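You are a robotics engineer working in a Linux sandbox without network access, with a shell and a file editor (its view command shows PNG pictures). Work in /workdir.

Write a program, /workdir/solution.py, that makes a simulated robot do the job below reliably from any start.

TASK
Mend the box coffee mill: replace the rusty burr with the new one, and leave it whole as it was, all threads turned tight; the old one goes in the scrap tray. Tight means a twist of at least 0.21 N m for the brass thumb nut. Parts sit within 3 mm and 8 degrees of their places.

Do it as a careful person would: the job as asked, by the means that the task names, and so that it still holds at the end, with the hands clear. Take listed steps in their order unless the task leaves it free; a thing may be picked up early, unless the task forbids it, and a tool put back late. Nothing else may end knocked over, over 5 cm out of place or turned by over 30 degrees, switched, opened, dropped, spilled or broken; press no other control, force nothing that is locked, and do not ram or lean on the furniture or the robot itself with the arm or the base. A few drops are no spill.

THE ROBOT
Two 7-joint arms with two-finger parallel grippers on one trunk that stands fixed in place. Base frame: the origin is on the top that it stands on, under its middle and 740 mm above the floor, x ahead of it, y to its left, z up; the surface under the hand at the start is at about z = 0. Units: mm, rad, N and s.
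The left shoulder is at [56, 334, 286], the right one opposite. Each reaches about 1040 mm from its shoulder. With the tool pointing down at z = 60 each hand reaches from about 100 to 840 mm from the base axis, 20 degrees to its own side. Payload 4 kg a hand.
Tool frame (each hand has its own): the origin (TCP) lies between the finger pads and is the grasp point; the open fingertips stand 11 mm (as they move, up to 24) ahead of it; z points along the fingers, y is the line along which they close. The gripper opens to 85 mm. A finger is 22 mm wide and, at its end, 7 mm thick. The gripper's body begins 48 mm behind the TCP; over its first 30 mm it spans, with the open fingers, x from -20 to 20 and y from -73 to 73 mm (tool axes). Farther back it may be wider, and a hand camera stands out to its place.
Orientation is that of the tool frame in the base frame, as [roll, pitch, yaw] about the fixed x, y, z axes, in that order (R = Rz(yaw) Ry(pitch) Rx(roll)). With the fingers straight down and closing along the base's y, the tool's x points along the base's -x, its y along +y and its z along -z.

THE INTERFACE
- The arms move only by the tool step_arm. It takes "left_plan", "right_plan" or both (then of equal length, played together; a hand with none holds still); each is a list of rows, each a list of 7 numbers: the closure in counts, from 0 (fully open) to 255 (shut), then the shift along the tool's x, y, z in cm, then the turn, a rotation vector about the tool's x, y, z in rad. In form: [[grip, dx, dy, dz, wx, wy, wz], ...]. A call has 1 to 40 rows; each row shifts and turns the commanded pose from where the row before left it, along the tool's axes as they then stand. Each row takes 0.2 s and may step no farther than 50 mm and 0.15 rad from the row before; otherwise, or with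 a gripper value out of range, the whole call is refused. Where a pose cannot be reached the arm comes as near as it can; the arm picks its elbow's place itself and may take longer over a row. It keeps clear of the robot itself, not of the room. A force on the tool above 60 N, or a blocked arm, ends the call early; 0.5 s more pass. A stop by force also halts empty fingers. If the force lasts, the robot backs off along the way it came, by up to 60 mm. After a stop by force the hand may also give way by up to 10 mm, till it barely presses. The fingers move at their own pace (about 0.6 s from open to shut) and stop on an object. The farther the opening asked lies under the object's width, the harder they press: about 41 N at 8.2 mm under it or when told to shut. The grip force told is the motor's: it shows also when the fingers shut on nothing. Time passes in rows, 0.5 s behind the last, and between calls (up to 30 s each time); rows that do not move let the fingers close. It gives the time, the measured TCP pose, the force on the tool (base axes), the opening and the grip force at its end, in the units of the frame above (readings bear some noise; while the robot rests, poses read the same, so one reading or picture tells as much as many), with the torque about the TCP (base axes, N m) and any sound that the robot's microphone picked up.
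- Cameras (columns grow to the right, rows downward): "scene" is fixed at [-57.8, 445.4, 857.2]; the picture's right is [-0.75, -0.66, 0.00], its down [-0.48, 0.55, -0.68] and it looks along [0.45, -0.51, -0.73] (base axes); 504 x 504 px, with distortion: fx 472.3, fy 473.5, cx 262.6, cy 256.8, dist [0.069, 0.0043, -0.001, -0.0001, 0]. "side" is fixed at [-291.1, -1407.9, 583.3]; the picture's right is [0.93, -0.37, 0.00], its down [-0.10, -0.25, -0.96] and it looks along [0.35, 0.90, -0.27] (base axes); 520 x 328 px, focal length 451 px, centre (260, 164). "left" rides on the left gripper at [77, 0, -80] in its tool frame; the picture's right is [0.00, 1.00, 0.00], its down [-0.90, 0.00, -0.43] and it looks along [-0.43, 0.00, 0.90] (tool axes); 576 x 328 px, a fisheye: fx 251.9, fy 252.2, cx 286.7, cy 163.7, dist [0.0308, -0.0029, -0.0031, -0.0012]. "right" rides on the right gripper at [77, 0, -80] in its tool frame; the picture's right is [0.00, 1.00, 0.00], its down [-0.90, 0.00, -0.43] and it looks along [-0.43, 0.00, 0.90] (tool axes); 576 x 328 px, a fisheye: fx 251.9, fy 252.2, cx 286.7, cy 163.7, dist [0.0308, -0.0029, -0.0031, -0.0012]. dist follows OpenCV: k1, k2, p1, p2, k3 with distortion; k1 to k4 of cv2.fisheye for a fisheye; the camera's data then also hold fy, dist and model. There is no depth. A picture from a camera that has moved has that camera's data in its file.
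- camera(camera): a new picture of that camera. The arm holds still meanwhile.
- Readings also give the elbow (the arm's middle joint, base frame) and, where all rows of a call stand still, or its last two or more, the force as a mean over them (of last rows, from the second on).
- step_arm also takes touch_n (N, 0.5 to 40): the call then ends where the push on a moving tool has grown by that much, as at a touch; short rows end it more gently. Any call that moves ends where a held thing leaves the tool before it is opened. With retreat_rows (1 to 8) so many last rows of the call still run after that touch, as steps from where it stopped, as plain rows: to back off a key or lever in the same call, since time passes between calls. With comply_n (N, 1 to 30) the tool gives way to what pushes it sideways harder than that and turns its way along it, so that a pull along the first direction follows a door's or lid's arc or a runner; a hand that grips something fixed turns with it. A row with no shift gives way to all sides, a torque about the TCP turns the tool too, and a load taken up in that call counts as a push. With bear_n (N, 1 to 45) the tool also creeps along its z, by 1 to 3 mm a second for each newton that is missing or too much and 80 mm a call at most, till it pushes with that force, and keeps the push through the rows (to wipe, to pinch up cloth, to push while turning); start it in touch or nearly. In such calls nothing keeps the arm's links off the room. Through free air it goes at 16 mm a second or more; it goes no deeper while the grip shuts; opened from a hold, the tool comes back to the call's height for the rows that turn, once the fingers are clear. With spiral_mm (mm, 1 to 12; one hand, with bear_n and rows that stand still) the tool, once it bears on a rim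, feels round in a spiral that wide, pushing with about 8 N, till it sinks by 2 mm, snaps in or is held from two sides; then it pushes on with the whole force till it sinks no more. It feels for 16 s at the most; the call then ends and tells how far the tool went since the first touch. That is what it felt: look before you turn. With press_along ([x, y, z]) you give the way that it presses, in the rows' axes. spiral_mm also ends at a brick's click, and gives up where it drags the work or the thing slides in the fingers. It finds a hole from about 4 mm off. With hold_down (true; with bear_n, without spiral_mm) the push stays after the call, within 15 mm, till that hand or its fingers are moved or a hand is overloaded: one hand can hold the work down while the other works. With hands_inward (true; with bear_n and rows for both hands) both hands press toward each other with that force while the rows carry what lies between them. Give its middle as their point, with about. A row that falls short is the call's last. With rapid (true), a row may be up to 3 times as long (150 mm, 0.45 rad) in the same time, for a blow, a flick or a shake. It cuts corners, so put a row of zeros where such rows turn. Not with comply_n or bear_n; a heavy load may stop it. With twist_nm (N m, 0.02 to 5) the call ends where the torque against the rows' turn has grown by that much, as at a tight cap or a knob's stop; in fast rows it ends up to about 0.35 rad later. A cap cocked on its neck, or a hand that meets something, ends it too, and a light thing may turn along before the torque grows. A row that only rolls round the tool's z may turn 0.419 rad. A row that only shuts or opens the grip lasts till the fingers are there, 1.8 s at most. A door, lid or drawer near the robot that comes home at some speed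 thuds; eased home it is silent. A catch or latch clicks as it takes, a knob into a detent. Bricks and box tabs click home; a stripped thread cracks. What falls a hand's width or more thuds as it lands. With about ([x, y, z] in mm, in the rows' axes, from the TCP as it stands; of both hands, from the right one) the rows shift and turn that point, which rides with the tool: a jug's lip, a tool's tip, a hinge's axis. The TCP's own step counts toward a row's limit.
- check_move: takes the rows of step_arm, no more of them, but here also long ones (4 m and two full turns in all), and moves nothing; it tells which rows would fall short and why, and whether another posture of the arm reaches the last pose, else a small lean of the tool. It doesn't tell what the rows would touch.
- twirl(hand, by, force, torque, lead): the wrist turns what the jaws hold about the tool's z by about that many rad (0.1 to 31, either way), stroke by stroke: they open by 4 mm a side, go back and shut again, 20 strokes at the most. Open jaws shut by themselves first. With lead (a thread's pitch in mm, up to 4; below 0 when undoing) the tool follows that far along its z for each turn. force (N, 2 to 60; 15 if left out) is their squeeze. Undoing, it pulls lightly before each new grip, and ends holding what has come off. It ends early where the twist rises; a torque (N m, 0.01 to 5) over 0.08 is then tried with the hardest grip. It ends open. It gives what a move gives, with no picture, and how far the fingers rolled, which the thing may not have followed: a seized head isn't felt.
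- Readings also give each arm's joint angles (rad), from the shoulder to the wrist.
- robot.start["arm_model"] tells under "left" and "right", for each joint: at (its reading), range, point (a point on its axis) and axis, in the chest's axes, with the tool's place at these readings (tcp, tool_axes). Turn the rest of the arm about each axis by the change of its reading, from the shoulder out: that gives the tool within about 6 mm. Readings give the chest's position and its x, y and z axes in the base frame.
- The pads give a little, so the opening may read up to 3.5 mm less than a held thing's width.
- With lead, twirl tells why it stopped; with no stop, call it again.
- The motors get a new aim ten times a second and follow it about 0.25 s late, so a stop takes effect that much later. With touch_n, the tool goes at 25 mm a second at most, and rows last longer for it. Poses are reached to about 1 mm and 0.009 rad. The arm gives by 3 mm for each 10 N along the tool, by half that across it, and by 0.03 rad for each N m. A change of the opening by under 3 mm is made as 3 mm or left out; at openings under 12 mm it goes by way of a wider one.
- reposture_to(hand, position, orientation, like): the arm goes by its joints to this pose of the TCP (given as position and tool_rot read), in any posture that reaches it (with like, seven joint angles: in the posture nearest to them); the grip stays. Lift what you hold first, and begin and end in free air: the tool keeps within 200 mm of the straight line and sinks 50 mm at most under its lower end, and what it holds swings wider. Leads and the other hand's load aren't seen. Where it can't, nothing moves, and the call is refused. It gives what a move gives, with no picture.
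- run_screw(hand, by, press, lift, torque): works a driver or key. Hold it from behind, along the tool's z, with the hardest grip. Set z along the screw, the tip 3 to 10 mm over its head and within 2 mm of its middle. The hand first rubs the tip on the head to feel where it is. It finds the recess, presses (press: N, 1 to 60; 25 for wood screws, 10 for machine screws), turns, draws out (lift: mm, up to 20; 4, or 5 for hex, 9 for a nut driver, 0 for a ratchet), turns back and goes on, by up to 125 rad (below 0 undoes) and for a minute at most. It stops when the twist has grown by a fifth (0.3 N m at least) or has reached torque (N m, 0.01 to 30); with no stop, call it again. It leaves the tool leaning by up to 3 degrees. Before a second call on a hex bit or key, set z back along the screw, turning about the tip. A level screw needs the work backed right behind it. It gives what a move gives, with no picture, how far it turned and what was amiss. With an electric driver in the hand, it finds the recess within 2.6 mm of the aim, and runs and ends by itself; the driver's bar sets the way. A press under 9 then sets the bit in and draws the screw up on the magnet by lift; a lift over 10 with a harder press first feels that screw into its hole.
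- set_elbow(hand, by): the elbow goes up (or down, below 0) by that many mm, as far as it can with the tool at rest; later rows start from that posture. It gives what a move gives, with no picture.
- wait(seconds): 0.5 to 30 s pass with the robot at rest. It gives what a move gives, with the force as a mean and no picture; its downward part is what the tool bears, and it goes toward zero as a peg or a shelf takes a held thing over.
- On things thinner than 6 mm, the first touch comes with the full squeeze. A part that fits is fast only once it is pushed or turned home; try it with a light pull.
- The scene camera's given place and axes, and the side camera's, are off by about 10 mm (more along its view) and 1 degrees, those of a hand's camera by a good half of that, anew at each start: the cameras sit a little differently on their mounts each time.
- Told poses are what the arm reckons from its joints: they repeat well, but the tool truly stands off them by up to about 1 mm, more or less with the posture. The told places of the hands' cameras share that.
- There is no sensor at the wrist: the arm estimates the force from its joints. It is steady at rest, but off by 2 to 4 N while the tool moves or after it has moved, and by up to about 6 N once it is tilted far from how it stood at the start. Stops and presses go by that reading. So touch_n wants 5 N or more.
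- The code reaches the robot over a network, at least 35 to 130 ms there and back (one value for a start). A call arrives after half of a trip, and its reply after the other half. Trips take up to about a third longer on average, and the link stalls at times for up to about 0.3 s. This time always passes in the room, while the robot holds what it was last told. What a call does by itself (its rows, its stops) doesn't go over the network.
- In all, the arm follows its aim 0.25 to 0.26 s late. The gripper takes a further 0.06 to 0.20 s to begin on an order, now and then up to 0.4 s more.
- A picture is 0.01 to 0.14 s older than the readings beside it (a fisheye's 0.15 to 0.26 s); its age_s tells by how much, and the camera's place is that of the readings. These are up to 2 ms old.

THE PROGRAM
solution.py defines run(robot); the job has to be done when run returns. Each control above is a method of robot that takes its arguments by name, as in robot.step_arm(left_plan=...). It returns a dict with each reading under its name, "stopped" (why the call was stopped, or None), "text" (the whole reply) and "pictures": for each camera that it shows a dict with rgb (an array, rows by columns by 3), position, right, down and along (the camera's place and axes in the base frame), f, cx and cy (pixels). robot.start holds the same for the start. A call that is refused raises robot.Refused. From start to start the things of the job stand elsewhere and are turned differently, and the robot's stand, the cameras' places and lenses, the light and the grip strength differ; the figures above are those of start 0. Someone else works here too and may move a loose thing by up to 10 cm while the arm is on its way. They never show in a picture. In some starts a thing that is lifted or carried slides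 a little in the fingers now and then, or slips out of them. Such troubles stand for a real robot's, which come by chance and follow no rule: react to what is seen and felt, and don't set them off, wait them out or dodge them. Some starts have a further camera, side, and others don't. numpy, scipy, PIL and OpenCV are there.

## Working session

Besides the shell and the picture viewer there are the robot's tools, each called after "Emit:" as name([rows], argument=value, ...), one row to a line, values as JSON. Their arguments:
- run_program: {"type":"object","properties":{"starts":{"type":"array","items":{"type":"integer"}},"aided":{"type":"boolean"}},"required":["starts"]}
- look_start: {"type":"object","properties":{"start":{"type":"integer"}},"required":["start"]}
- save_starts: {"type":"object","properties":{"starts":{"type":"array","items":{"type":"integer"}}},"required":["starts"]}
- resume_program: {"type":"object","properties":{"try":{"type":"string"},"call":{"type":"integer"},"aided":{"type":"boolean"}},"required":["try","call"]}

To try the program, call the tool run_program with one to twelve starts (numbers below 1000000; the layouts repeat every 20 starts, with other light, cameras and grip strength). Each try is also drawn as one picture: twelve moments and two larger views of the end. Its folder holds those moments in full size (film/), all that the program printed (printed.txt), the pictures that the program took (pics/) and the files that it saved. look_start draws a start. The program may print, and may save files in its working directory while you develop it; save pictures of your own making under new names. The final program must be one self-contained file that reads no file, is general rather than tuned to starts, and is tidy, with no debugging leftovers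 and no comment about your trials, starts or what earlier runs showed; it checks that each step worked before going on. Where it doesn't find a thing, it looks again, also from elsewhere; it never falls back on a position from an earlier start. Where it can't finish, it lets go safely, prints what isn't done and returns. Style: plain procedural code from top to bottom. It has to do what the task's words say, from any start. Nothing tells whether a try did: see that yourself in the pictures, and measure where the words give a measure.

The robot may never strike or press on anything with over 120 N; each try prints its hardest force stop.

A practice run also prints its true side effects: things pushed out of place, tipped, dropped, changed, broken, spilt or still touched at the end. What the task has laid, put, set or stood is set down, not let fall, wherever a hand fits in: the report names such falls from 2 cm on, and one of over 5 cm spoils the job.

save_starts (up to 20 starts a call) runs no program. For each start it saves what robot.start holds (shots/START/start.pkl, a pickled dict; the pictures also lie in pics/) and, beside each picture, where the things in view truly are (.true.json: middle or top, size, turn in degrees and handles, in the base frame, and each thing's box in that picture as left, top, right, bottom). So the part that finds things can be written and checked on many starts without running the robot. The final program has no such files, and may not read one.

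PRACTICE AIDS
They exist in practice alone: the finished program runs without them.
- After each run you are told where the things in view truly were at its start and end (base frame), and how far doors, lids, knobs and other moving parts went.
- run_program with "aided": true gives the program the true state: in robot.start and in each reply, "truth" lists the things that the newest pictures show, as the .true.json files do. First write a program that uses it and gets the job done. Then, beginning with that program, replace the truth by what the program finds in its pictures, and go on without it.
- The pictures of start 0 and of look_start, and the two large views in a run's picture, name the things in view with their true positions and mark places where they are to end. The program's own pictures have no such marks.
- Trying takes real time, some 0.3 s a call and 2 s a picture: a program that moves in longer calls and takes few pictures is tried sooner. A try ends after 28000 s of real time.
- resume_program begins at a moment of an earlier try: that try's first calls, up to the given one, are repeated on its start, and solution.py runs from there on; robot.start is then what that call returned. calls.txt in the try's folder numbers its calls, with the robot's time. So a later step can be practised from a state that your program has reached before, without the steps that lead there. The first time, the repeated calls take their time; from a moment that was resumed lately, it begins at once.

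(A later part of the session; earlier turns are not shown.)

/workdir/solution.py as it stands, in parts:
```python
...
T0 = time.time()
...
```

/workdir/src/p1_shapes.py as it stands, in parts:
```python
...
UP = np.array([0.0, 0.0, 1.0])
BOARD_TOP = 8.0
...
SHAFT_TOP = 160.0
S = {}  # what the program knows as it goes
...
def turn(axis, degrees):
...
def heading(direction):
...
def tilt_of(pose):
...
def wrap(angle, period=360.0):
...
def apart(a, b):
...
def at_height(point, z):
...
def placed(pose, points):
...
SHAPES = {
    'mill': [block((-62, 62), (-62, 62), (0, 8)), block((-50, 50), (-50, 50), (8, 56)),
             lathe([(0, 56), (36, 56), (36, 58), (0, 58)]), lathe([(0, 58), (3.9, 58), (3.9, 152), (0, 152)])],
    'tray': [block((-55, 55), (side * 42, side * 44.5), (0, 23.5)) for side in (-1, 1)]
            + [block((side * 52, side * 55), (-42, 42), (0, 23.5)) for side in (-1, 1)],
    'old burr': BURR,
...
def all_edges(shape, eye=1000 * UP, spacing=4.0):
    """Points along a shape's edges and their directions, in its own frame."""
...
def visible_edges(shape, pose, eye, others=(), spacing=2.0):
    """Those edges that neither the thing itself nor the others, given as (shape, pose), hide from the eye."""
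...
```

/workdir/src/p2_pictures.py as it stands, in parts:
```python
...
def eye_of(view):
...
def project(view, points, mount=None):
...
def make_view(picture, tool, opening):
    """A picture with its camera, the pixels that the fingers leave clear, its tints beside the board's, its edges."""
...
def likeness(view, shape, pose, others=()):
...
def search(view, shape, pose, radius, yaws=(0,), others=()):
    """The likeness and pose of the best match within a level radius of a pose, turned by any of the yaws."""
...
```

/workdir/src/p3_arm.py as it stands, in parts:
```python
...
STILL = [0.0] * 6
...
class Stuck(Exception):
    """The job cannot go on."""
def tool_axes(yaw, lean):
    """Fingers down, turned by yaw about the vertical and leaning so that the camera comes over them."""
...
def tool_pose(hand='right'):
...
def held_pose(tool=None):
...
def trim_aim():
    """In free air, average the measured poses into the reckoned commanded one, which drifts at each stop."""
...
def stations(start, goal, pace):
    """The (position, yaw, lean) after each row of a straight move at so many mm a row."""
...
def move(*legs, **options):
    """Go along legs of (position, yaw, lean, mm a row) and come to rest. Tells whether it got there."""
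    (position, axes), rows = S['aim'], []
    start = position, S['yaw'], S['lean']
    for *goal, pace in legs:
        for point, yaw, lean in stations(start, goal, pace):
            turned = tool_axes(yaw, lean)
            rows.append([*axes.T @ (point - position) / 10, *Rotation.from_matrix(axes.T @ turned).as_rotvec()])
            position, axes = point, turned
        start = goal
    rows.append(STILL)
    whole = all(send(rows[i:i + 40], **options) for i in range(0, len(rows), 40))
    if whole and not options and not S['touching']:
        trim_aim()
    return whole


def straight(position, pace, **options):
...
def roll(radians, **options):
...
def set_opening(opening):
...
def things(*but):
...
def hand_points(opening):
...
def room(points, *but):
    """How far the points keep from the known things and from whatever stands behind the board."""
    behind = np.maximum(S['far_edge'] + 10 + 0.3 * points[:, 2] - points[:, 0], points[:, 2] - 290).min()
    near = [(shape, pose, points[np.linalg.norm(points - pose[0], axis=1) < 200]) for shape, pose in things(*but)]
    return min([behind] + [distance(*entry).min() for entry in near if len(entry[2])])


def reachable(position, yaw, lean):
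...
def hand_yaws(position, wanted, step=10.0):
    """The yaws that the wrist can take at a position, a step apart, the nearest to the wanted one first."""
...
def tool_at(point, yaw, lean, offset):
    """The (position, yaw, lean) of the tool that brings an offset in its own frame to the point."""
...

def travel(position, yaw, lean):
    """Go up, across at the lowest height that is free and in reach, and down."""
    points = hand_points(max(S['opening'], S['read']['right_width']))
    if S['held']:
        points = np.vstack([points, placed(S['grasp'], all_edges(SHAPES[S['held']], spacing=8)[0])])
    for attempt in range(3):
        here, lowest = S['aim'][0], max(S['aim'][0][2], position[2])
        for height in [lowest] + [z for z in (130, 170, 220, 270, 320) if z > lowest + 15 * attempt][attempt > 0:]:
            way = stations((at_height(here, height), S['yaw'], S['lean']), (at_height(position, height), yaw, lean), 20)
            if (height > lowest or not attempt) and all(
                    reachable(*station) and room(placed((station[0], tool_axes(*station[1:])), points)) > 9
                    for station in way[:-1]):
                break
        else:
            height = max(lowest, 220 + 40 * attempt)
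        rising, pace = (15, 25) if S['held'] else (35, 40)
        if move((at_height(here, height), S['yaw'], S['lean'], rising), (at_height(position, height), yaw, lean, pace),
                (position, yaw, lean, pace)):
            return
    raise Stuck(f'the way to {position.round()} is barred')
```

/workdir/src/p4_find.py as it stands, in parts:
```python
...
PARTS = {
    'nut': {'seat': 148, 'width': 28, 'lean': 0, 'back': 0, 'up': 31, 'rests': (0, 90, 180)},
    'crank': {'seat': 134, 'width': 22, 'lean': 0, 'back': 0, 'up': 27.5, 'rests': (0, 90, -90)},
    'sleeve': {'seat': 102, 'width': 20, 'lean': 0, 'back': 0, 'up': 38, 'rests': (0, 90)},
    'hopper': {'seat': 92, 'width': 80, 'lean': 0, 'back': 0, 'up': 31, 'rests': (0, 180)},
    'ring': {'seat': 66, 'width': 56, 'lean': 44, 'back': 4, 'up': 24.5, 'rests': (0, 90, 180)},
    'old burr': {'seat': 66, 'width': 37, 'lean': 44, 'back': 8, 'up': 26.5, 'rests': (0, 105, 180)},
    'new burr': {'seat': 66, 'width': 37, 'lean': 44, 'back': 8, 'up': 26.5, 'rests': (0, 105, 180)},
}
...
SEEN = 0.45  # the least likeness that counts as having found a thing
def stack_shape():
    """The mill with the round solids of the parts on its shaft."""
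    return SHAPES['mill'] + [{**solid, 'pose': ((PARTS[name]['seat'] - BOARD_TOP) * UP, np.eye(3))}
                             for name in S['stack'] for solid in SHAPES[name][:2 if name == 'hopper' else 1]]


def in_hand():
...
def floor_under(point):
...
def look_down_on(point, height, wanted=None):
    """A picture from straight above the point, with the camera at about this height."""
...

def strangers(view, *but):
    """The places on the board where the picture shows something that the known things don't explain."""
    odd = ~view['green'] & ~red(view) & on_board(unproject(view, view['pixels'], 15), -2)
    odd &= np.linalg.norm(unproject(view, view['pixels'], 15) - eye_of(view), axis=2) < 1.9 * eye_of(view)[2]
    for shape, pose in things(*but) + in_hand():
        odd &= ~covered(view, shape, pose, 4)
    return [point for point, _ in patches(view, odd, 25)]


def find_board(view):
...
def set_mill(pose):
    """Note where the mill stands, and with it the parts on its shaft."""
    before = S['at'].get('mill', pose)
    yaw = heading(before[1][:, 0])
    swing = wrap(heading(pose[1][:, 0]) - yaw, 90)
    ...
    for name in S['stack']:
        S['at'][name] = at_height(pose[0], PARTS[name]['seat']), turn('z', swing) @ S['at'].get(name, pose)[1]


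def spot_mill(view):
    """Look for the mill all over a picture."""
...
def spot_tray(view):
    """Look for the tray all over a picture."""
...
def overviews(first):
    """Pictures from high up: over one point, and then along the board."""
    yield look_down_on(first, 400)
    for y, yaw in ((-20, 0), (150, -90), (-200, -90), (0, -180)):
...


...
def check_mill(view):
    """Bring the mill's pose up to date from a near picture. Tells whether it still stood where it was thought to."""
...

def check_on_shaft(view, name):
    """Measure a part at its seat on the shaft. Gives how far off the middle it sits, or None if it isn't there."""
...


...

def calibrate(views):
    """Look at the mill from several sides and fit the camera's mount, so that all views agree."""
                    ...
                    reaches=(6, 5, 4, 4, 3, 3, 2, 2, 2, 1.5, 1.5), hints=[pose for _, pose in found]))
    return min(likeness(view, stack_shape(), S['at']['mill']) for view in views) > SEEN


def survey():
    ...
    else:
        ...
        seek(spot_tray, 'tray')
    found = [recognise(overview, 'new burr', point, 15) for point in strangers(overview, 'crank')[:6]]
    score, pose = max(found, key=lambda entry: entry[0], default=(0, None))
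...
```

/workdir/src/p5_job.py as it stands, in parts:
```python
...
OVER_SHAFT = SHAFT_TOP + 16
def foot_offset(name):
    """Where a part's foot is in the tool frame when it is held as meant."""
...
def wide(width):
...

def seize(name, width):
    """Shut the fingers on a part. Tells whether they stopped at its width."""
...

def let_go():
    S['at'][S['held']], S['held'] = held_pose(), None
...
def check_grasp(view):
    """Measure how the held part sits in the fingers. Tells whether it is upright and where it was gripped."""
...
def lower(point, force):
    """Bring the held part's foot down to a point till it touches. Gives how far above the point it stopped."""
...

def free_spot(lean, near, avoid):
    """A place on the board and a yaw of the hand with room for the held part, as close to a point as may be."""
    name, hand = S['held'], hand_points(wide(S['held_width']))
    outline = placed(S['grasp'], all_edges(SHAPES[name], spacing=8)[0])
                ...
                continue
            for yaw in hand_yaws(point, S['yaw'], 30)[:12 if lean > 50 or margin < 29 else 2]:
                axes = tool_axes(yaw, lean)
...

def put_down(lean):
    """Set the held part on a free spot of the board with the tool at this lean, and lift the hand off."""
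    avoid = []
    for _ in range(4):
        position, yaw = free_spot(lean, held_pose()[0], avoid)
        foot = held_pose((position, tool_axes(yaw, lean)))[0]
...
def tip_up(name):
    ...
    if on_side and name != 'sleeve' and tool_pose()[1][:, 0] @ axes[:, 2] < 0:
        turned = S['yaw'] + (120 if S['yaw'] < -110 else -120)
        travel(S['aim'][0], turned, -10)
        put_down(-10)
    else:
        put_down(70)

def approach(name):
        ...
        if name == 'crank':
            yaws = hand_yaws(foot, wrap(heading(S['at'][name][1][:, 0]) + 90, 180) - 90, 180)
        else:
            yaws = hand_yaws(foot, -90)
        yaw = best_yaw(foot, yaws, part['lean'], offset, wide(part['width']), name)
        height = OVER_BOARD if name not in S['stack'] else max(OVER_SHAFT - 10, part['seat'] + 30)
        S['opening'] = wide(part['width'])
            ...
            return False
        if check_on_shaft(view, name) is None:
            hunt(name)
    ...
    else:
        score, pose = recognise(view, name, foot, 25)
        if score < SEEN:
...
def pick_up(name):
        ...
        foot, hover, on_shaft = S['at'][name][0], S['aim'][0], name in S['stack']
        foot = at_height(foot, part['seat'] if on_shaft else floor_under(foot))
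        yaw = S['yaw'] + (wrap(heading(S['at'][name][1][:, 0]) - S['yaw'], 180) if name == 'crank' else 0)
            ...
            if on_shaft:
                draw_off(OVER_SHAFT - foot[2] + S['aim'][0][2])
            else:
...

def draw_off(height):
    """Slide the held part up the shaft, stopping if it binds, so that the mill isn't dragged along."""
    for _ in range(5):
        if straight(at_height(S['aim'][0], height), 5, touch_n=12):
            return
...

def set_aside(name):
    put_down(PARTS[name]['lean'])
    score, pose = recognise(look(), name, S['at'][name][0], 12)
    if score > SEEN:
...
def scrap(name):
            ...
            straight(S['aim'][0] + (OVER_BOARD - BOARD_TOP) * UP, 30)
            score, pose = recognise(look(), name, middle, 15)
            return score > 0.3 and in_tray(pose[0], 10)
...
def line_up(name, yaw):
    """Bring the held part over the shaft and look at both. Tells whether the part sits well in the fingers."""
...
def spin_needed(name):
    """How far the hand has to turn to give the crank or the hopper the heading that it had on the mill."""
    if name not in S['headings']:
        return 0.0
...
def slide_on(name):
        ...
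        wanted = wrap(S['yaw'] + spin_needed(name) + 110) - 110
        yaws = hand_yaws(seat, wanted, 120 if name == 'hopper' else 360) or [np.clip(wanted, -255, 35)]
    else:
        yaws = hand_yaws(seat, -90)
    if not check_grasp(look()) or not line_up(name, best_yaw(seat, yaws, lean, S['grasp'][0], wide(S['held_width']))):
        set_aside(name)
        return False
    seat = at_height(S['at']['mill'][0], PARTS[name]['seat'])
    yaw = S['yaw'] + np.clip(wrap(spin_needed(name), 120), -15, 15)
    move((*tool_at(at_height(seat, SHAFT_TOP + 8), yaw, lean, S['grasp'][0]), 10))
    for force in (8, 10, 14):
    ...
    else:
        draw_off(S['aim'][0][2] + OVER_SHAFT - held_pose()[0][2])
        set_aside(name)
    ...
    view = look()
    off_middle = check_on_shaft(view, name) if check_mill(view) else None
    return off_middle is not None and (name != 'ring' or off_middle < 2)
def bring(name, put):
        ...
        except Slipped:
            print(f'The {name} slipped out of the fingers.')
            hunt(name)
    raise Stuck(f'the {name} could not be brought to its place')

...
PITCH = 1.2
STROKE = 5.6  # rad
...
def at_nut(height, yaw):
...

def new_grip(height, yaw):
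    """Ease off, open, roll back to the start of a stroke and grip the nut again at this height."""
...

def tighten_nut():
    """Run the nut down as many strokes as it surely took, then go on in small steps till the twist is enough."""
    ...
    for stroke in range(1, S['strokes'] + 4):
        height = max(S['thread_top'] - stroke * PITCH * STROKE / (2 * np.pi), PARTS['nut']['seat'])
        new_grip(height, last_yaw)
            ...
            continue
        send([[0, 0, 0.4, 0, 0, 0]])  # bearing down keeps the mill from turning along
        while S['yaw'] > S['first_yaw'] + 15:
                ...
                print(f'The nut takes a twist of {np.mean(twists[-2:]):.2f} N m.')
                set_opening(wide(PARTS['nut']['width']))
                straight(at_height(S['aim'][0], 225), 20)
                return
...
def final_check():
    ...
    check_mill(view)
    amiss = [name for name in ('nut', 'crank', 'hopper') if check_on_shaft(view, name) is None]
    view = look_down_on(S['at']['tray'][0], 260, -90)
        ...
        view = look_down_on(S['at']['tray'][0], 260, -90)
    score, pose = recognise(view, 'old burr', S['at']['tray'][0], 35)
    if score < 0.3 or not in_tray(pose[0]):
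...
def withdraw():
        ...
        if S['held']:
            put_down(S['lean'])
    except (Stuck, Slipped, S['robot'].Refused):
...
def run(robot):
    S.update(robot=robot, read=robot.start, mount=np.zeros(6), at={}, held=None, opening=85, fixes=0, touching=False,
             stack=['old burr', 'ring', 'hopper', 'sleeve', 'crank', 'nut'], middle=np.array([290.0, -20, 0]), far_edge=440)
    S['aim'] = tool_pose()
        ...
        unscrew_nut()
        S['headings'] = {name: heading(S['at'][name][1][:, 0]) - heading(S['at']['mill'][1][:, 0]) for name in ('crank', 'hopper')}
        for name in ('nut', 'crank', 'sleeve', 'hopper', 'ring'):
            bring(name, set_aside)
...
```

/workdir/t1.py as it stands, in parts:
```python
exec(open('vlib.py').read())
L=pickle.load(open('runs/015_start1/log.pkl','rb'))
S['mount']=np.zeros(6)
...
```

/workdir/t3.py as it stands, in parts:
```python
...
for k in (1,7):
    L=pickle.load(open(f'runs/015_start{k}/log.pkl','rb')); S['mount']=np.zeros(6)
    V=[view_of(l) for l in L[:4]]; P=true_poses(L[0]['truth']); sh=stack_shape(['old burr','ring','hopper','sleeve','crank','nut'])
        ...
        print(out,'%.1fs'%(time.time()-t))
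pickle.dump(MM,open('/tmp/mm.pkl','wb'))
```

```bash
cd /workdir/src && python - <<'E'
def sub(s,a,b,n=1):
    assert s.count(a)>=1,a
    return s.replace(a,b) if n==0 else s.replace(a,b,n)
s=open('p3_arm.py').read()
s=sub(s," and not S['touching']","")
a=s.index('def travel')
s=s[:a]+'''def way_is_free(points, start, goal):
    return all(reachable(*station) and room(placed((station[0], tool_axes(*station[1:])), points)) > 9
               for station in stations(start, goal, 20)[:-1])


def travel(position, yaw, lean):
    """Go up, across at the lowest height that is free and in reach, and down."""
    points = hand_points(max(S['opening'], S['read']['right_width']))
    if S['held']:
        points = np.vstack([points, placed(S['grasp'], all_edges(SHAPES[S['held']], spacing=8)[0])])
    rising, pace = (15, 25) if S['held'] else (35, 40)
    for attempt in range(3):
        lowest = max(S['aim'][0][2], position[2]) + 50 * attempt
        ways = [((at_height(S['aim'][0], z), S['yaw'], S['lean']), (at_height(position, z), yaw, lean))
                for z in (lowest, 130, 170, 220, 270, 320, max(lowest, 220)) if z >= lowest]
        start, goal = next((way for way in ways if way_is_free(points, *way)), ways[-1])
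        if move((*start, rising), (*goal, pace), (position, yaw, lean, pace)):
            return
    raise Stuck(f'the way to {position.round()} is barred')
'''
open('p3_arm.py','w').write(s)

s=open('p4_find.py').read()
s=sub(s,"(PARTS[name]['seat'] - BOARD_TOP)","(S['seats'][name] - BOARD_TOP)")
s=sub(s,"at_height(pose[0], PARTS[name]['seat']), turn('z', swing)","at_height(pose[0], S['seats'][name]), turn('z', swing)")
s=sub(s,"look_down_on(first, 400)","look_down_on(first, 420)")
a=s.index('def check_on_shaft'); b=s.index('def calibrate')
s=s[:a]+'''def check_on_shaft(view, name, axes):
    """Measure a part at its seat on the shaft. Gives how far off the middle it sits, or None if it isn't there."""
    middle, mill_axes = S['at']['mill']
    seat = at_height(middle, S['seats'][name]), turn('z', heading(axes[:, 0]))
    others = [(SHAPES[other], S['at'][other]) for other in ('mill', *S['stack']) if other != name]
    yaws = {'crank': range(-180, 180, 8), 'hopper': range(-60, 60, 6)}.get(name, (0,))
    score, pose = search(view, SHAPES[name], seat, 3 if name == 'ring' else 0, yaws, others)
    if score < 0.3 or apart(pose[0], middle) > 6:
        return None
    S['at'][name] = (pose[0] if name == 'ring' else seat[0]), turn('z', heading(pose[1][:, 0]))
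    if len(yaws) > 1:
        S['headings'].setdefault(name, heading(pose[1][:, 0]) - heading(mill_axes[:, 0]))
    return apart(pose[0], middle)


def recognise(view, name, guess, radius):
    """The likeness and pose of a loose part near a guessed pose, tried in each way that it can lie."""
    shape, best = SHAPES[name], (0.0, None)
    points = all_edges(shape)[0]
    others = [entry for entry in things(name) if apart(entry[1][0], guess[0]) < 160]
    for tilt in PARTS[name]['rests']:
        axes = turn('z', heading(guess[1][:, 0])) @ turn('x', tilt)
        pose = at_height(guess[0], floor_under(guess[0]) - (points @ axes.T)[:, 2].min()), axes
        yaws = range(-180, 180, 10) if name == 'crank' or tilt % 180 else range(-60, 60, 6) if name == 'hopper' else (0,)
        score, pose = search(view, shape, pose, radius, yaws, others)
        if room(placed(pose, points), name) > -4:
            best = max(best, (score - (0.04 if tilt else 0), pose), key=lambda entry: entry[0])
        if best[0] > 0.72:
            break
    return best


def hunt(name):
    """Find a part that isn't where it was thought to be: on the shaft, or among the strange things on the board."""
    last, axes = S['at'].pop(name, (S['middle'], np.eye(3)))
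    if name in S['stack']:
        S['stack'].remove(name)
    if apart(last, S['at']['mill'][0]) < 25:
        S['opening'] = 85
        travel(at_height(S['at']['mill'][0], 215), -90, 0)
        view = look()
        if check_mill(view) and check_on_shaft(view, name, axes) is not None:
            S['stack'].append(name)
            return
    tried = []
    for overview in overviews(last):
        for point in sorted(strangers(overview), key=lambda point: apart(point, last))[:4]:
            if all(apart(point, other) > 15 for other in tried):
                tried.append(point)
                score, pose = recognise(look_down_on(point, 190), name, (point, axes), 35)
                if score > SEEN:
                    S['at'][name] = pose
                    return
    raise Stuck(f'the {name} is not to be seen')


'''+s[b:]
s=sub(s,"def strangers(view, *but):","def strangers(view):"); s=sub(s,"things(*but) + in_hand()","things() + in_hand()")
s=sub(s,"    return min(likeness(view, stack_shape(), S['at']['mill']) for view in views) > SEEN","""    agreement = min(likeness(view, stack_shape(), S['at']['mill']) for view in views)
    return agreement > SEEN and check_on_shaft(views[-2], 'crank', np.eye(3)) is not None""")
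s=sub(s,"recognise(overview, 'new burr', point, 15) for point in strangers(overview, 'crank')[:6]","recognise(overview, 'new burr', (point, np.eye(3)), 15) for point in strangers(overview)[:6]")
open('p4_find.py','w').write(s)

s=open('p5_job.py').read()
s=sub(s,"def free_spot(lean, near, avoid):","def free_spot(wanted, lean, avoid):")
s=sub(s,"with room for the held part, as close to a point as may be.","with room for the held part, as near as may be.")
s=sub(s,"name, hand = S['held'], hand_points","name, near, hand = S['held'], held_pose()[0], hand_points")
s=sub(s,"hand_yaws(point, S['yaw'], 30)","hand_yaws(point, wanted, 30)")
s=sub(s,"def put_down(lean):","def put_down(wanted, lean):")
s=sub(s,"with the tool at this lean, and","with the tool at about this yaw and this lean, and")
s=sub(s,"free_spot(lean, held_pose()[0], avoid)","free_spot(wanted, lean, avoid)")
s=sub(s,"""        turned = S['yaw'] + (120 if S['yaw'] < -110 else -120)
        travel(S['aim'][0], turned, -10)
        put_down(-10)
    else:
        put_down(70)""","""        put_down(S['yaw'] + (120 if S['yaw'] < -110 else -120), -10)
    else:
        put_down(S['yaw'], 70)""")
s=sub(s,"""            yaws = hand_yaws(foot, wrap(heading(S['at'][name][1][:, 0]) + 90, 180) - 90, 180)
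""","""            spin = heading(S['at']['mill'][1][:, 0]) + S['headings'][name] - heading(S['at'][name][1][:, 0])
            yaws = sorted(hand_yaws(foot, heading(S['at'][name][1][:, 0]), 180), key=lambda yaw: abs(wrap(yaw + spin + 110)))
""")
s=sub(s,"max(OVER_SHAFT - 10, part['seat'] + 30)","max(OVER_SHAFT - 10, foot[2] + 30)")
s=sub(s,"        if check_on_shaft(view, name) is None:","        if check_on_shaft(view, name, before[1]) is None:")
s=sub(s,"recognise(view, name, foot, 25)","recognise(view, name, before, 25)")
s=sub(s,"part['seat'] if on_shaft","S['seats'][name] if on_shaft")
s=sub(s,"draw_off(OVER_SHAFT - foot[2] + S['aim'][0][2])","draw_off()")
s=sub(s,"def draw_off(height):","def draw_off():")
s=sub(s,"straight(at_height(S['aim'][0], height), 5, touch_n=12)","straight(S['aim'][0] + (OVER_SHAFT - held_pose(S['aim'])[0][2]) * UP, 5, touch_n=12)")
s=sub(s,"""def set_aside(name):
    put_down(PARTS[name]['lean'])
    score, pose = recognise(look(), name, S['at'][name][0], 12)""","""def set_aside(name, wanted=None):
    put_down(S['yaw'] if wanted is None else wanted, PARTS[name]['lean'])
    score, pose = recognise(look(), name, S['at'][name], 12)""")
s=sub(s,"recognise(look(), name, middle, 15)","recognise(look(), name, S['at'][name], 15)")
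s=sub(s,""" or [np.clip(wanted, -255, 35)]
    else:
        yaws = hand_yaws(seat, -90)
""","""
    else:
        yaws = hand_yaws(seat, -90)
    if not yaws:
        set_aside(name, 10)
        return False
""")
s=sub(s,"draw_off(S['aim'][0][2] + OVER_SHAFT - held_pose()[0][2])","draw_off()")
s=sub(s,"check_on_shaft(view, name) if check_mill","check_on_shaft(view, name, S['at'][name][1]) if check_mill")
s=sub(s,"""out of the fingers.')
""","""out of the fingers.')
            straight(at_height(S['aim'][0], 215 if apart(S['aim'][0], S['at']['mill'][0]) < 120 else S['aim'][0][2] + 30), 20)
""")
a=s.index('def new_grip'); b=s.index('def tighten_nut')
s=s[:a]+'''def grip_nut():
    if abs(set_opening(PARTS['nut']['width'] - 9) - PARTS['nut']['width']) > 3:
        raise Stuck('the nut is not between the fingers')


def new_grip(height, yaw):
    """Ease off, open, roll back to the start of a stroke and grip the nut again at this height."""
    move((*at_nut(height, S['yaw']), 10), touch_n=30)
    set_opening(PARTS['nut']['width'] + 10)
    roll(np.radians(S['yaw'] - yaw))
    trim_aim()
    move((*at_nut(height, yaw), 10))
    grip_nut()


def bear(depth):
    """Aim deeper by so many mm, or higher below 0. Gives how far the hand rose."""
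    before = tool_pose()[0][2]
    send([[0, 0, depth / 10, 0, 0, 0]])
    return tool_pose()[0][2] - before


def unscrew_nut():
    """Turn the nut off stroke by stroke under a light pull, and end holding it."""
    S['first_yaw'] = S['yaw'] - np.degrees(S['read']['right_joint angles'][6] + 2.6)
    S['opening'], height = wide(PARTS['nut']['width']), PARTS['nut']['seat']
    for _ in range(4):
        travel(*at_nut(OVER_SHAFT + 4, S['first_yaw']))
        if check_mill(look()):
            break
    move((*at_nut(height, S['first_yaw']), 5), touch_n=10)
    grip_nut()
    for stroke in range(14):
        before = tool_pose()[0][2]
        bear(-3.5)
        roll(-STROKE)
        height += PITCH * STROKE / (2 * np.pi)
        if tool_pose()[0][2] > before + 2.4 and bear(-3) > 1.5:
            S['strokes'], S['seats']['nut'] = stroke, height
            S['at']['nut'] = tool_pose()[0] - PARTS['nut']['up'] * UP, np.eye(3)
            take_hold('nut')
            return
        new_grip(height, S['first_yaw'])
    raise Stuck('the nut does not come off')


def start_nut(name):
    """Set the held nut on the shaft and turn it by a stroke. Tells whether its thread has taken."""
    last_yaw = S['first_yaw'] + np.degrees(STROKE)
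    if not check_grasp(look()) or not line_up(name, -90):
        set_aside(name)
        return False
    roll(np.radians(S['yaw'] - last_yaw))
    middle = S['at']['mill'][0]
    move((*tool_at(at_height(middle, SHAFT_TOP + 5), last_yaw, 0, S['grasp'][0]), 10))
    if lower(at_height(middle, S['seats'][name]), 6) > 3:
        send([STILL] * 2, bear_n=8, spiral_mm=4)
    bear(2.2)
    roll(STROKE, twist_nm=0.7)
    if bear(tool_pose()[0][2] - S['aim'][0][2] > 0 and S['aim'][0][2] - tool_pose()[0][2] - 3.5 or -3.5) > 1.5:
        draw_off()
        roll(np.radians(S['yaw'] + 90))
        return False
    S['at'][name], S['held'] = held_pose(), None
    S['stack'].append(name)
    return True


'''+s[b:]
s=sub(s,"bear(tool_pose()[0][2] - S['aim'][0][2] > 0 and S['aim'][0][2] - tool_pose()[0][2] - 3.5 or -3.5)","bear(S['aim'][0][2] - tool_pose()[0][2] - 3.5)")
s=sub(s,"S['thread_top'] - stroke","S['seats']['nut'] - stroke")
s=sub(s,"        send([[0, 0, 0.4, 0, 0, 0]])  #","        bear(4)  #")
s=sub(s,"                set_opening(wide(PARTS['nut']['width']))\n","                S['seats']['nut'] = PARTS['nut']['seat']\n                set_opening(wide(PARTS['nut']['width']))\n")
a=s.index('def seize'); b=s.index('def let_go')
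s=s[:a]+'''def take_hold(name):
    (position, axes), pose = tool_pose(), S['at'].pop(name)
    S.update(held=name, held_width=S['read']['right_width'], grasp=(axes.T @ (pose[0] - position), axes.T @ pose[1]))
    if name in S['stack']:
        S['stack'].remove(name)


def seize(name, width):
    """Shut the fingers on a part. Tells whether they stopped at its width."""
    if abs(set_opening(width - 9) - width) > 3:
        set_opening(wide(width))
        return False
    take_hold(name)
    return True


'''+s[b:]
s=sub(s,"if check_on_shaft(view, name) is None]","if check_on_shaft(view, name, S['at'][name][1]) is None]")
s=sub(s,"recognise(view, 'old burr', S['at']['tray'][0], 35)","recognise(view, 'old burr', S['at']['tray'], 35)")
s=sub(s,"put_down(S['lean'])","put_down(S['yaw'], S['lean'])")
s=sub(s,"fixes=0, touching=False,","fixes=0, headings={},\n             seats={name: part['seat'] for name, part in PARTS.items()},")
s=sub(s,"[290.0, -20, 0]","[310.0, -20, 0]")
s=sub(s,"""        S['headings'] = {name: heading(S['at'][name][1][:, 0]) - heading(S['at']['mill'][1][:, 0]) for name in ('crank', 'hopper')}
""","")
open('p5_job.py','w').write(s)
E
cat > tail.py <<'E'


# ================= DEBUG TAIL =================
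import pickle, time, traceback, functools
np.set_printoptions(precision=1, suppress=True, linewidth=200)
TRUE={'mill':'box mill body','tray':'scrap tray','old burr':'rusty burr','new burr':'new burr','ring':'grinding ring','hopper':'brass hopper','sleeve':'spacer sleeve','crank':'crank handle','nut':'brass thumb nut'}
LOG=[]; TEXT=[]; T={}; STACK=[]; T0=time.time()
def note(*a, loud=False):
    line='[%.0f|%d] '%(S['read']['clock'],len(LOG)-1)+' '.join(str(np.round(x,2)) if isinstance(x,(float,np.floating)) else str(x) for x in a); TEXT.append(line)
    if loud: print(line[:200])
def true_foot(n):
    t=T.get(TRUE[n])
    if t is None: return None
    c=np.array(t['centre'],float); c[2]-=t['size'][2]/2
    if n=='crank': c-=14*turn('z',t['yaw'])[:,0]
    return c
def err(n,pose):
    t=T.get(TRUE[n])
    if t is None or pose is None: return '' if pose is None else '%s tilt %.0f h %.0f'%(pose[0],tilt_of(pose),heading(pose[1][:,0]))
    return 'err %s tilt %.0f/%.0f h %.0f/%.0f'%(pose[0]-true_foot(n),tilt_of(pose),t['tilt'],heading(pose[1][:,0]),t['yaw'])
def look():
    r=S['robot'].camera(camera='right'); pic=r['pictures']['right']
    now={t['name']:t for t in r.get('truth') or []}; T.update(now)
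    LOG.append(dict(tag='/'.join(STACK[-2:]),cam='right',pic=pic,pose=tool_pose(),width=S['read']['right_width'],truth=now,clock=S['read']['clock'],
        state=pickle.loads(pickle.dumps({k:v for k,v in S.items() if k not in('robot','read')}))))
    return make_view(pic,tool_pose(),S['read']['right_width'])
def traced(name,after=None,loud=False):
    f=globals()[name]
    @functools.wraps(f)
    def g(*a,**k):
        label=name+' '+' '.join(x for x in a if isinstance(x,str)); STACK.append(label) if after is None else None
        if after is None: note('>',label,loud=loud)
        try: r=f(*a,**k)
        finally:
            if after is None: STACK.pop()
        if after: note(label,*after(r,*a))
        elif r is not None: note('<',label,r)
        return r
    globals()[name]=g
for n in ('survey','unscrew_nut','approach','pick_up','set_aside','scrap','slide_on','line_up','start_nut','tighten_nut','final_check'): traced(n)
for n in ('hunt','tip_up','seek'): traced(n,loud=True)
traced('recognise',lambda r,v,n,*a:(r[0],err(n,r[1])))
traced('check_mill',lambda r,v:(r,likeness(v,stack_shape(),S['at']['mill'],in_hand()),err('mill',S['at']['mill'])))
traced('check_on_shaft',lambda r,v,n,*a:(r,likeness(v,SHAPES[n],S['at'][n],things(n)) if n in S['at'] else '',err(n,S['at'].get(n))))
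traced('check_grasp',lambda r,v:(r,likeness(v,SHAPES[S['held']],held_pose()),'off',tool_pose()[1]@(S['grasp'][0]-foot_offset(S['held'])),err(S['held'],held_pose())))
traced('calibrate',lambda r,v:(r,S['mount'][:3],np.degrees(S['mount'][3:])*10,err('mill',S['at']['mill'])))
traced('spot_tray',lambda r,v:(r,err('tray',S['at'].get('tray'))))
traced('strangers',lambda r,v:(np.array(r)[:6,:2].round().tolist() if r else [],))
traced('lower',lambda r,p,f:(r,S['read']['right_contact_force'],'xy',(held_pose()[0]-p)[:2]))
traced('seize',lambda r,n,w:(r,S['read']['right_width'],S['read']['right_finger_force'],S['read']['right_contact_force'],'yaw',round(S['yaw'])))
traced('bear',lambda r,d:(d,r,S['read']['right_contact_force']))
traced('roll',lambda r,a:(a,r,'z',tool_pose()[0][2]-31,S['read']['right_contact_force'],S['read']['right_torque'],S['read']['right_joint angles'][6]))
traced('free_spot',lambda r,*a:(r[0],r[1]))
_send=send
def send(rows,**k):
    try: return _send(rows,**k)
    finally:
        r=S['read']; notes=[l for l in r['text'].split('\n') if not l.startswith(('left','right_','chest','clock','right joints')) and 'changed by as much' not in l]
        if notes: note('NOTE',notes,r['right_position'],r['right_width'],r['right_contact_force'],loud='torque grew' not in str(notes))
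_run=run
def run(robot):
    T.update({t['name']:t for t in robot.start.get('truth') or []})
    try: _run(robot)
    except Exception: traceback.print_exc(); TEXT.append(traceback.format_exc())
    finally:
        note('end real %.0f'%(time.time()-T0),loud=True)
        pickle.dump(LOG,open('log.pkl','wb')); open('trace.txt','w').write('\n'.join(TEXT)+'\n')
E
cat > ../build.sh <<'E'
#!/bin/bash
cd /workdir/src; cat p1_shapes.py p2_pictures.py p3_arm.py p4_find.py p5_job.py > main.py
if [ "$1" = final ]; then cp main.py ../solution.py; else cat main.py tail.py $1 > ../solution.py; fi
python -m pyflakes main.py 2>/dev/null; python -c "import ast;ast.parse(open('../solution.py').read())"; wc -l ../solution.py
E
chmod +x ../build.sh; ../build.sh
cd /workdir; cat > vlib.py <<'E'
import pickle,sys,glob,time
exec(open('/workdir/src/main.py').read())
np.set_printoptions(precision=2,suppress=True,linewidth=200)
from PIL import Image, ImageDraw
TRUE={'mill':'box mill body','tray':'scrap tray','old burr':'rusty burr','new burr':'new burr','ring':'grinding ring','hopper':'brass hopper','sleeve':'spacer sleeve','crank':'crank handle','nut':'brass thumb nut'}
def true_poses(T):
    out={}
    for n,t in TRUE.items():
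        if t not in T or T[t]['tilt']>10: continue
        t=T[t]; c=np.array(t['centre'],float); c[2]-=t['size'][2]/2; R=turn('z',t['yaw'])
        if n=='crank': c-=14*R[:,0]
        if n=='hopper': R=turn('z',t['yaw']-90)
        out[n]=(c,R)
    return out
def view_of(l):
    if 'state' in l: S.update(pickle.loads(pickle.dumps(l['state'])))
    S['read']={'right_position':l['pose'][0],'right_tool_rot':Rotation.from_matrix(l['pose'][1]).as_euler('xyz'),'right_width':l['width']}
    return make_view(l['pic'],l['pose'],l['width'])
def overlay(l,view,poses,scale=3,box=None,mask=False,text=None):
    rgb=l['pic']['rgb'].copy()
    if mask: rgb[view['clear']<0.5]//=2; rgb[view['clear']<0.5,2]+=60
    im=Image.fromarray(rgb); im=im.resize((int(im.width*scale),int(im.height*scale)),Image.BICUBIC); d=ImageDraw.Draw(im)
    for n,p in poses.items():
        pts,_=visible_edges(SHAPES[n],p,eye_of(view),[(SHAPES[k],q) for k,q in poses.items() if k!=n])
        for u,v in (project(view,pts@p[1].T+p[0])+0.5)*scale-0.5: d.rectangle([u-0.5,v-0.5,u+0.6,v+0.6] if scale>2 else [u,v,u,v],fill=(255,0,255))
    if box: im=im.crop([b*scale for b in box])
    if text: ImageDraw.Draw(im).text((2,2),text,fill=(255,255,0))
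    return im
def sheet(ims,cols,out='/tmp/a.png'):
    w=max(i.width for i in ims);h=max(i.height for i in ims)
    W=Image.new('RGB',(w*cols,h*((len(ims)+cols-1)//cols)))
    for k,i in enumerate(ims): W.paste(i,((k%cols)*w,(k//cols)*h))
    W.save(out)
def fresh():
    S.update(mount=np.zeros(6),at={},held=None,headings={},seats={n:p['seat'] for n,p in PARTS.items()},stack=['old burr','ring','hopper','sleeve','crank','nut'],middle=np.array([310.,-20,0]),far_edge=440)
fresh()
E
cat > t4.py <<'E'
exec(open('vlib.py').read())
MM=pickle.load(open('/tmp/mm.pkl','rb'))
for f in ['runs/015_start1']+sorted(glob.glob('runs/016_*')):
    L=pickle.load(open(f+'/log.pkl','rb')); fresh(); l=L[0]; v=view_of(l); P=true_poses(l['truth']); t=time.time()
    print(f,find_board(v),round(S['far_edge']-P['mill'][0][0]),spot_mill(v),S['at']['mill'][0]-P['mill'][0],spot_tray(v),S['at']['tray'][0]-P['tray'][0],round(wrap(heading(S['at']['tray'][1][:,0])-heading(P['tray'][1][:,0]),180)),round(likeness(v,SHAPES['tray'],S['at']['tray']),2),end=' ')
    check_on_shaft(v,'crank',np.eye(3)); st=strangers(v); print(S['headings'],[(p[:2]-P['new burr'][0][:2],round(recognise(v,'new burr',(p,np.eye(3)),15)[0],2)) for p in st],'%.1fs'%(time.time()-t))
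    for l in L[1:]:
        if l['cam']=='right' and l['tag'].startswith('lost2'):
            n=l['tag'][6:]; v=view_of(l); S['at'].pop(n,0); t=l['truth'].get(TRUE[n])
            print('   ',l['tag'],t and (t['centre'],t['tilt']),[(p[:2].round(),round(r[0],2),round(tilt_of(r[1])) if r[1] else None) for p in strangers(v)[:4] for r in [recognise(v,n,(p,np.eye(3)),35)]])
# positives and negatives on the shaft
for k in (1,7):
    L=pickle.load(open(f'runs/015_start{k}/log.pkl','rb')); fresh(); S['mount']=MM[k]
    for l in L:
        if l['cam']!='right' or not l['tag'].startswith(('fetch','seated','end')): continue
        P=true_poses(l['truth'])
        if 'mill' not in P or apart(l['pose'][0],P['mill'][0])>15: continue
        v=view_of(l); on=[q for q in PARTS if q in P and apart(P[q][0],P['mill'][0])<5]
        order=['new burr','ring','hopper','sleeve','crank','nut']; top=on[0]; nxt=(order[order.index(top.replace('old','new'))+1:]+[None])[0]
        out=[]
        for n in (top,nxt):
            if n is None: continue
            oth=[(SHAPES[q],P[q]) for q in ['mill']+on if q!=n]
            sc,p=search(v,SHAPES[n],(at_height(P['mill'][0],PARTS[n]['seat']),turn('z',17)),3 if n=='ring' else 0,{'crank':range(-180,180,8),'hopper':range(-60,60,6)}.get(n,(0,)),oth)
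            out.append('%s %.2f %.1f h%.0f'%(n,sc,apart(p[0],P['mill'][0]),heading(p[1][:,0])))
        print(l['tag'].ljust(16),' | NEG '.join(out))
E
OMP_NUM_THREADS=1 python t4.py
```

```text
1298 ../solution.py
runs/015_start1 True 183 True [ 0.48 -2.78  0.  ] True [ 1.33 -6.99  0.  ] 0 0.75 {'crank': np.float64(-179.24670484270746)} [(array([ 31.52, 179.27]), 0.0), (array([235.79,  52.79]), 0.0), (array([ 72.73, -85.05]), np.float64(0.29)), (array([ 1.66, -4.1 ]), np.float64(0.74))] 4.1s
runs/016_start2 True 182 True [2.01 1.03 0.  ] True [0.49 3.18 0.  ] 1 0.75 {'crank': np.float64(-90.4616402853278)} [(array([ 57.01, 534.28]), np.float64(0.1)), (array([-83.57, -12.71]), np.float64(0.48)), (array([  15.76, -308.1 ]), np.float64(0.15)), (array([221.57, -35.32]), np.float64(0.05)), (array([3.26, 3.04]), np.float64(0.79)), (array([-85.41, 231.33]), np.float64(0.5)), (array([ -86.67, -216.25]), np.float64(0.52)), (array([ -86.71, -239.45]), np.float64(0.51)), (array([-85.71, 192.81]), np.float64(0.45)), (array([-85.39, 270.48]), np.float64(0.49)), (array([ -86.68, -260.37]), np.float64(0.45))] 5.7s
runs/016_start3 True 185 True [ 0.53 -6.64  0.  ] True [-2.36 -3.68  0.  ] -1 0.75 {'crank': np.float64(-89.2950395643852)} [(array([31.24, 61.59]), 0.0), (array([233.01, -72.03]), np.float64(0.13)), (array([ 0.18, -2.08]), np.float64(0.8))] 3.9s
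    lost2 new burr ([197.0, 48.0, 20.0], 0) [(array([432., 350.]), np.float64(0.28), 105), (array([221., -74.]), np.float64(0.57), 105), (array([307., -42.]), np.float64(0.66), 105), (array([191.,  50.]), np.float64(0.81), 0)]
    lost2 new burr ([228.0, 67.0, 20.0], 0) [(array([437., 381.]), np.float64(0.31), 105), (array([339., -17.]), np.float64(0.66), 105), (array([231., -72.]), np.float64(0.61), 105), (array([222.,  68.]), np.float64(0.75), 0)]
    lost2 new burr ([210.0, 58.0, 20.0], 0) [(array([432., 332.]), np.float64(0.21), 105), (array([223., -71.]), np.float64(0.57), 105), (array([308., -52.]), np.float64(0.65), 105), (array([160., -93.]), np.float64(0.53), 105)]
runs/016_start4 True 171 True [-3.68  0.08  0.  ] True [-5.21  6.48  0.  ] 0 0.76 {'crank': np.float64(-179.41443399559915)} [(array([ -32.74, -102.75]), np.float64(0.01)), (array([ 85.  , 542.63]), np.float64(0.43)), (array([ 222.82, -122.5 ]), 0.0), (array([224.48, 356.04]), 0.0), (array([-2.13,  5.29]), np.float64(0.78)), (array([224.67, 230.9 ]), np.float64(0.1)), (array([224.82, 455.91]), 0.0), (array([224.88, 500.33]), np.float64(0.17)), (array([224.72, 278.77]), np.float64(0.43))] 6.0s
    lost2 new burr ([211.0, 96.0, 20.0], 0) [(array([134., 193.]), np.float64(0.46), 105), (array([236., -29.]), np.float64(0.61), 105), (array([213., 104.]), np.float64(0.82), 0)]
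runs/016_start5 True 179 True [-5.47  0.51  0.  ] True [-9.42 -7.26  0.  ] 2 0.77 {'crank': np.float64(-89.86725880970064)} [(array([ 51.66, 626.95]), np.float64(0.17)), (array([-36.54, -11.57]), np.float64(0.33)), (array([  72.99, -110.02]), np.float64(0.21)), (array([231.89,  56.67]), 0.0), (array([-7.25, -3.75]), np.float64(0.65))] 4.1s
    lost2 new burr ([255.0, -85.0, 20.0], 0) [(array([173.,  70.]), np.float64(0.47), 105), (array([ 332., -182.]), np.float64(0.33), 105), (array([252., -86.]), np.float64(0.7), 0), (array([ 403., -159.]), np.float64(0.49), 105)]
    lost2 new burr ([242.0, -91.0, 20.0], 0) [(array([174.,  68.]), np.float64(0.46), 105), (array([ 332., -182.]), np.float64(0.32), 105), (array([239., -92.]), np.float64(0.74), 0), (array([372., 280.]), np.float64(0.52), 105)]
runs/016_start6 True 178 True [-2.04 -1.7   0.  ] True [-1.59 -1.89  0.  ] -1 0.74 {'crank': np.float64(-89.50077251252453)} [(array([ 20.45, 164.58]), np.float64(0.19)), (array([233.62,  49.48]), 0.0), (array([ 68.81, -77.33]), np.float64(0.3)), (array([-1.02, -2.46]), np.float64(0.73))] 4.3s
runs/016_start7 True 180 True [-0.51  3.15  0.  ] True [-2.33  3.43  0.  ] 2 0.75 {'crank': np.float64(-179.72369626191684)} [(array([-26.73, 137.83]), np.float64(0.01)), (array([ 72.94, 735.09]), np.float64(0.01)), (array([228.27, 203.16]), np.float64(0.11)), (array([ 68.01, -20.  ]), np.float64(0.4)), (array([0.36, 0.52]), np.float64(0.61)), (array([229.85, 575.44]), 0.0), (array([230.31, 697.7 ]), np.float64(0.19)), (array([230.22, 672.32]), 0.0), (array([230.24, 648.28]), 0.0)] 6.0s
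fetch crank      crank 0.70 0.2 h-90 | NEG nut 0.00 0.0 h17
fetch sleeve     sleeve 0.81 0.4 h17 | NEG crank 0.12 1.1 h-122
fetch hopper     hopper 0.85 0.6 h59 | NEG sleeve 0.17 1.2 h17
fetch ring       ring 0.98 1.0 h18 | NEG hopper 0.31 0.5 h11
fetch old burr   old burr 0.74 0.3 h17 | NEG ring 0.49 5.2 h17
seated new burr  new burr 0.49 1.1 h17 | NEG ring 0.48 4.5 h17
seated ring      ring 0.93 1.4 h13 | NEG hopper 0.32 1.3 h-37
seated hopper    hopper 0.85 0.7 h60 | NEG sleeve 0.24 1.6 h17
seated sleeve    sleeve 0.79 0.8 h17 | NEG crank 0.19 1.4 h-122
seated crank     crank 0.73 0.5 h-90 | NEG nut 0.12 1.4 h17
end              nut 0.80 2.1 h17
fetch crank      crank 0.71 1.2 h-89 | NEG nut 0.01 2.5 h17
fetch sleeve     sleeve 0.80 1.6 h17 | NEG crank 0.18 0.4 h-124
fetch hopper     hopper 0.83 1.2 h61 | NEG sleeve 0.21 0.8 h17
fetch ring       ring 0.97 0.3 h17 | NEG hopper 0.29 1.0 h22
fetch old burr   old burr 0.73 0.7 h17 | NEG ring 0.47 4.3 h17
seated new burr  new burr 0.40 1.2 h16 | NEG ring 0.40 0.5 h26
seated ring      ring 0.91 1.0 h20 | NEG hopper 0.29 1.6 h71
seated hopper    hopper 0.82 0.9 h68 | NEG sleeve 0.21 0.2 h17
seated sleeve    sleeve 0.75 0.9 h17 | NEG crank 0.18 0.6 h-120
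```

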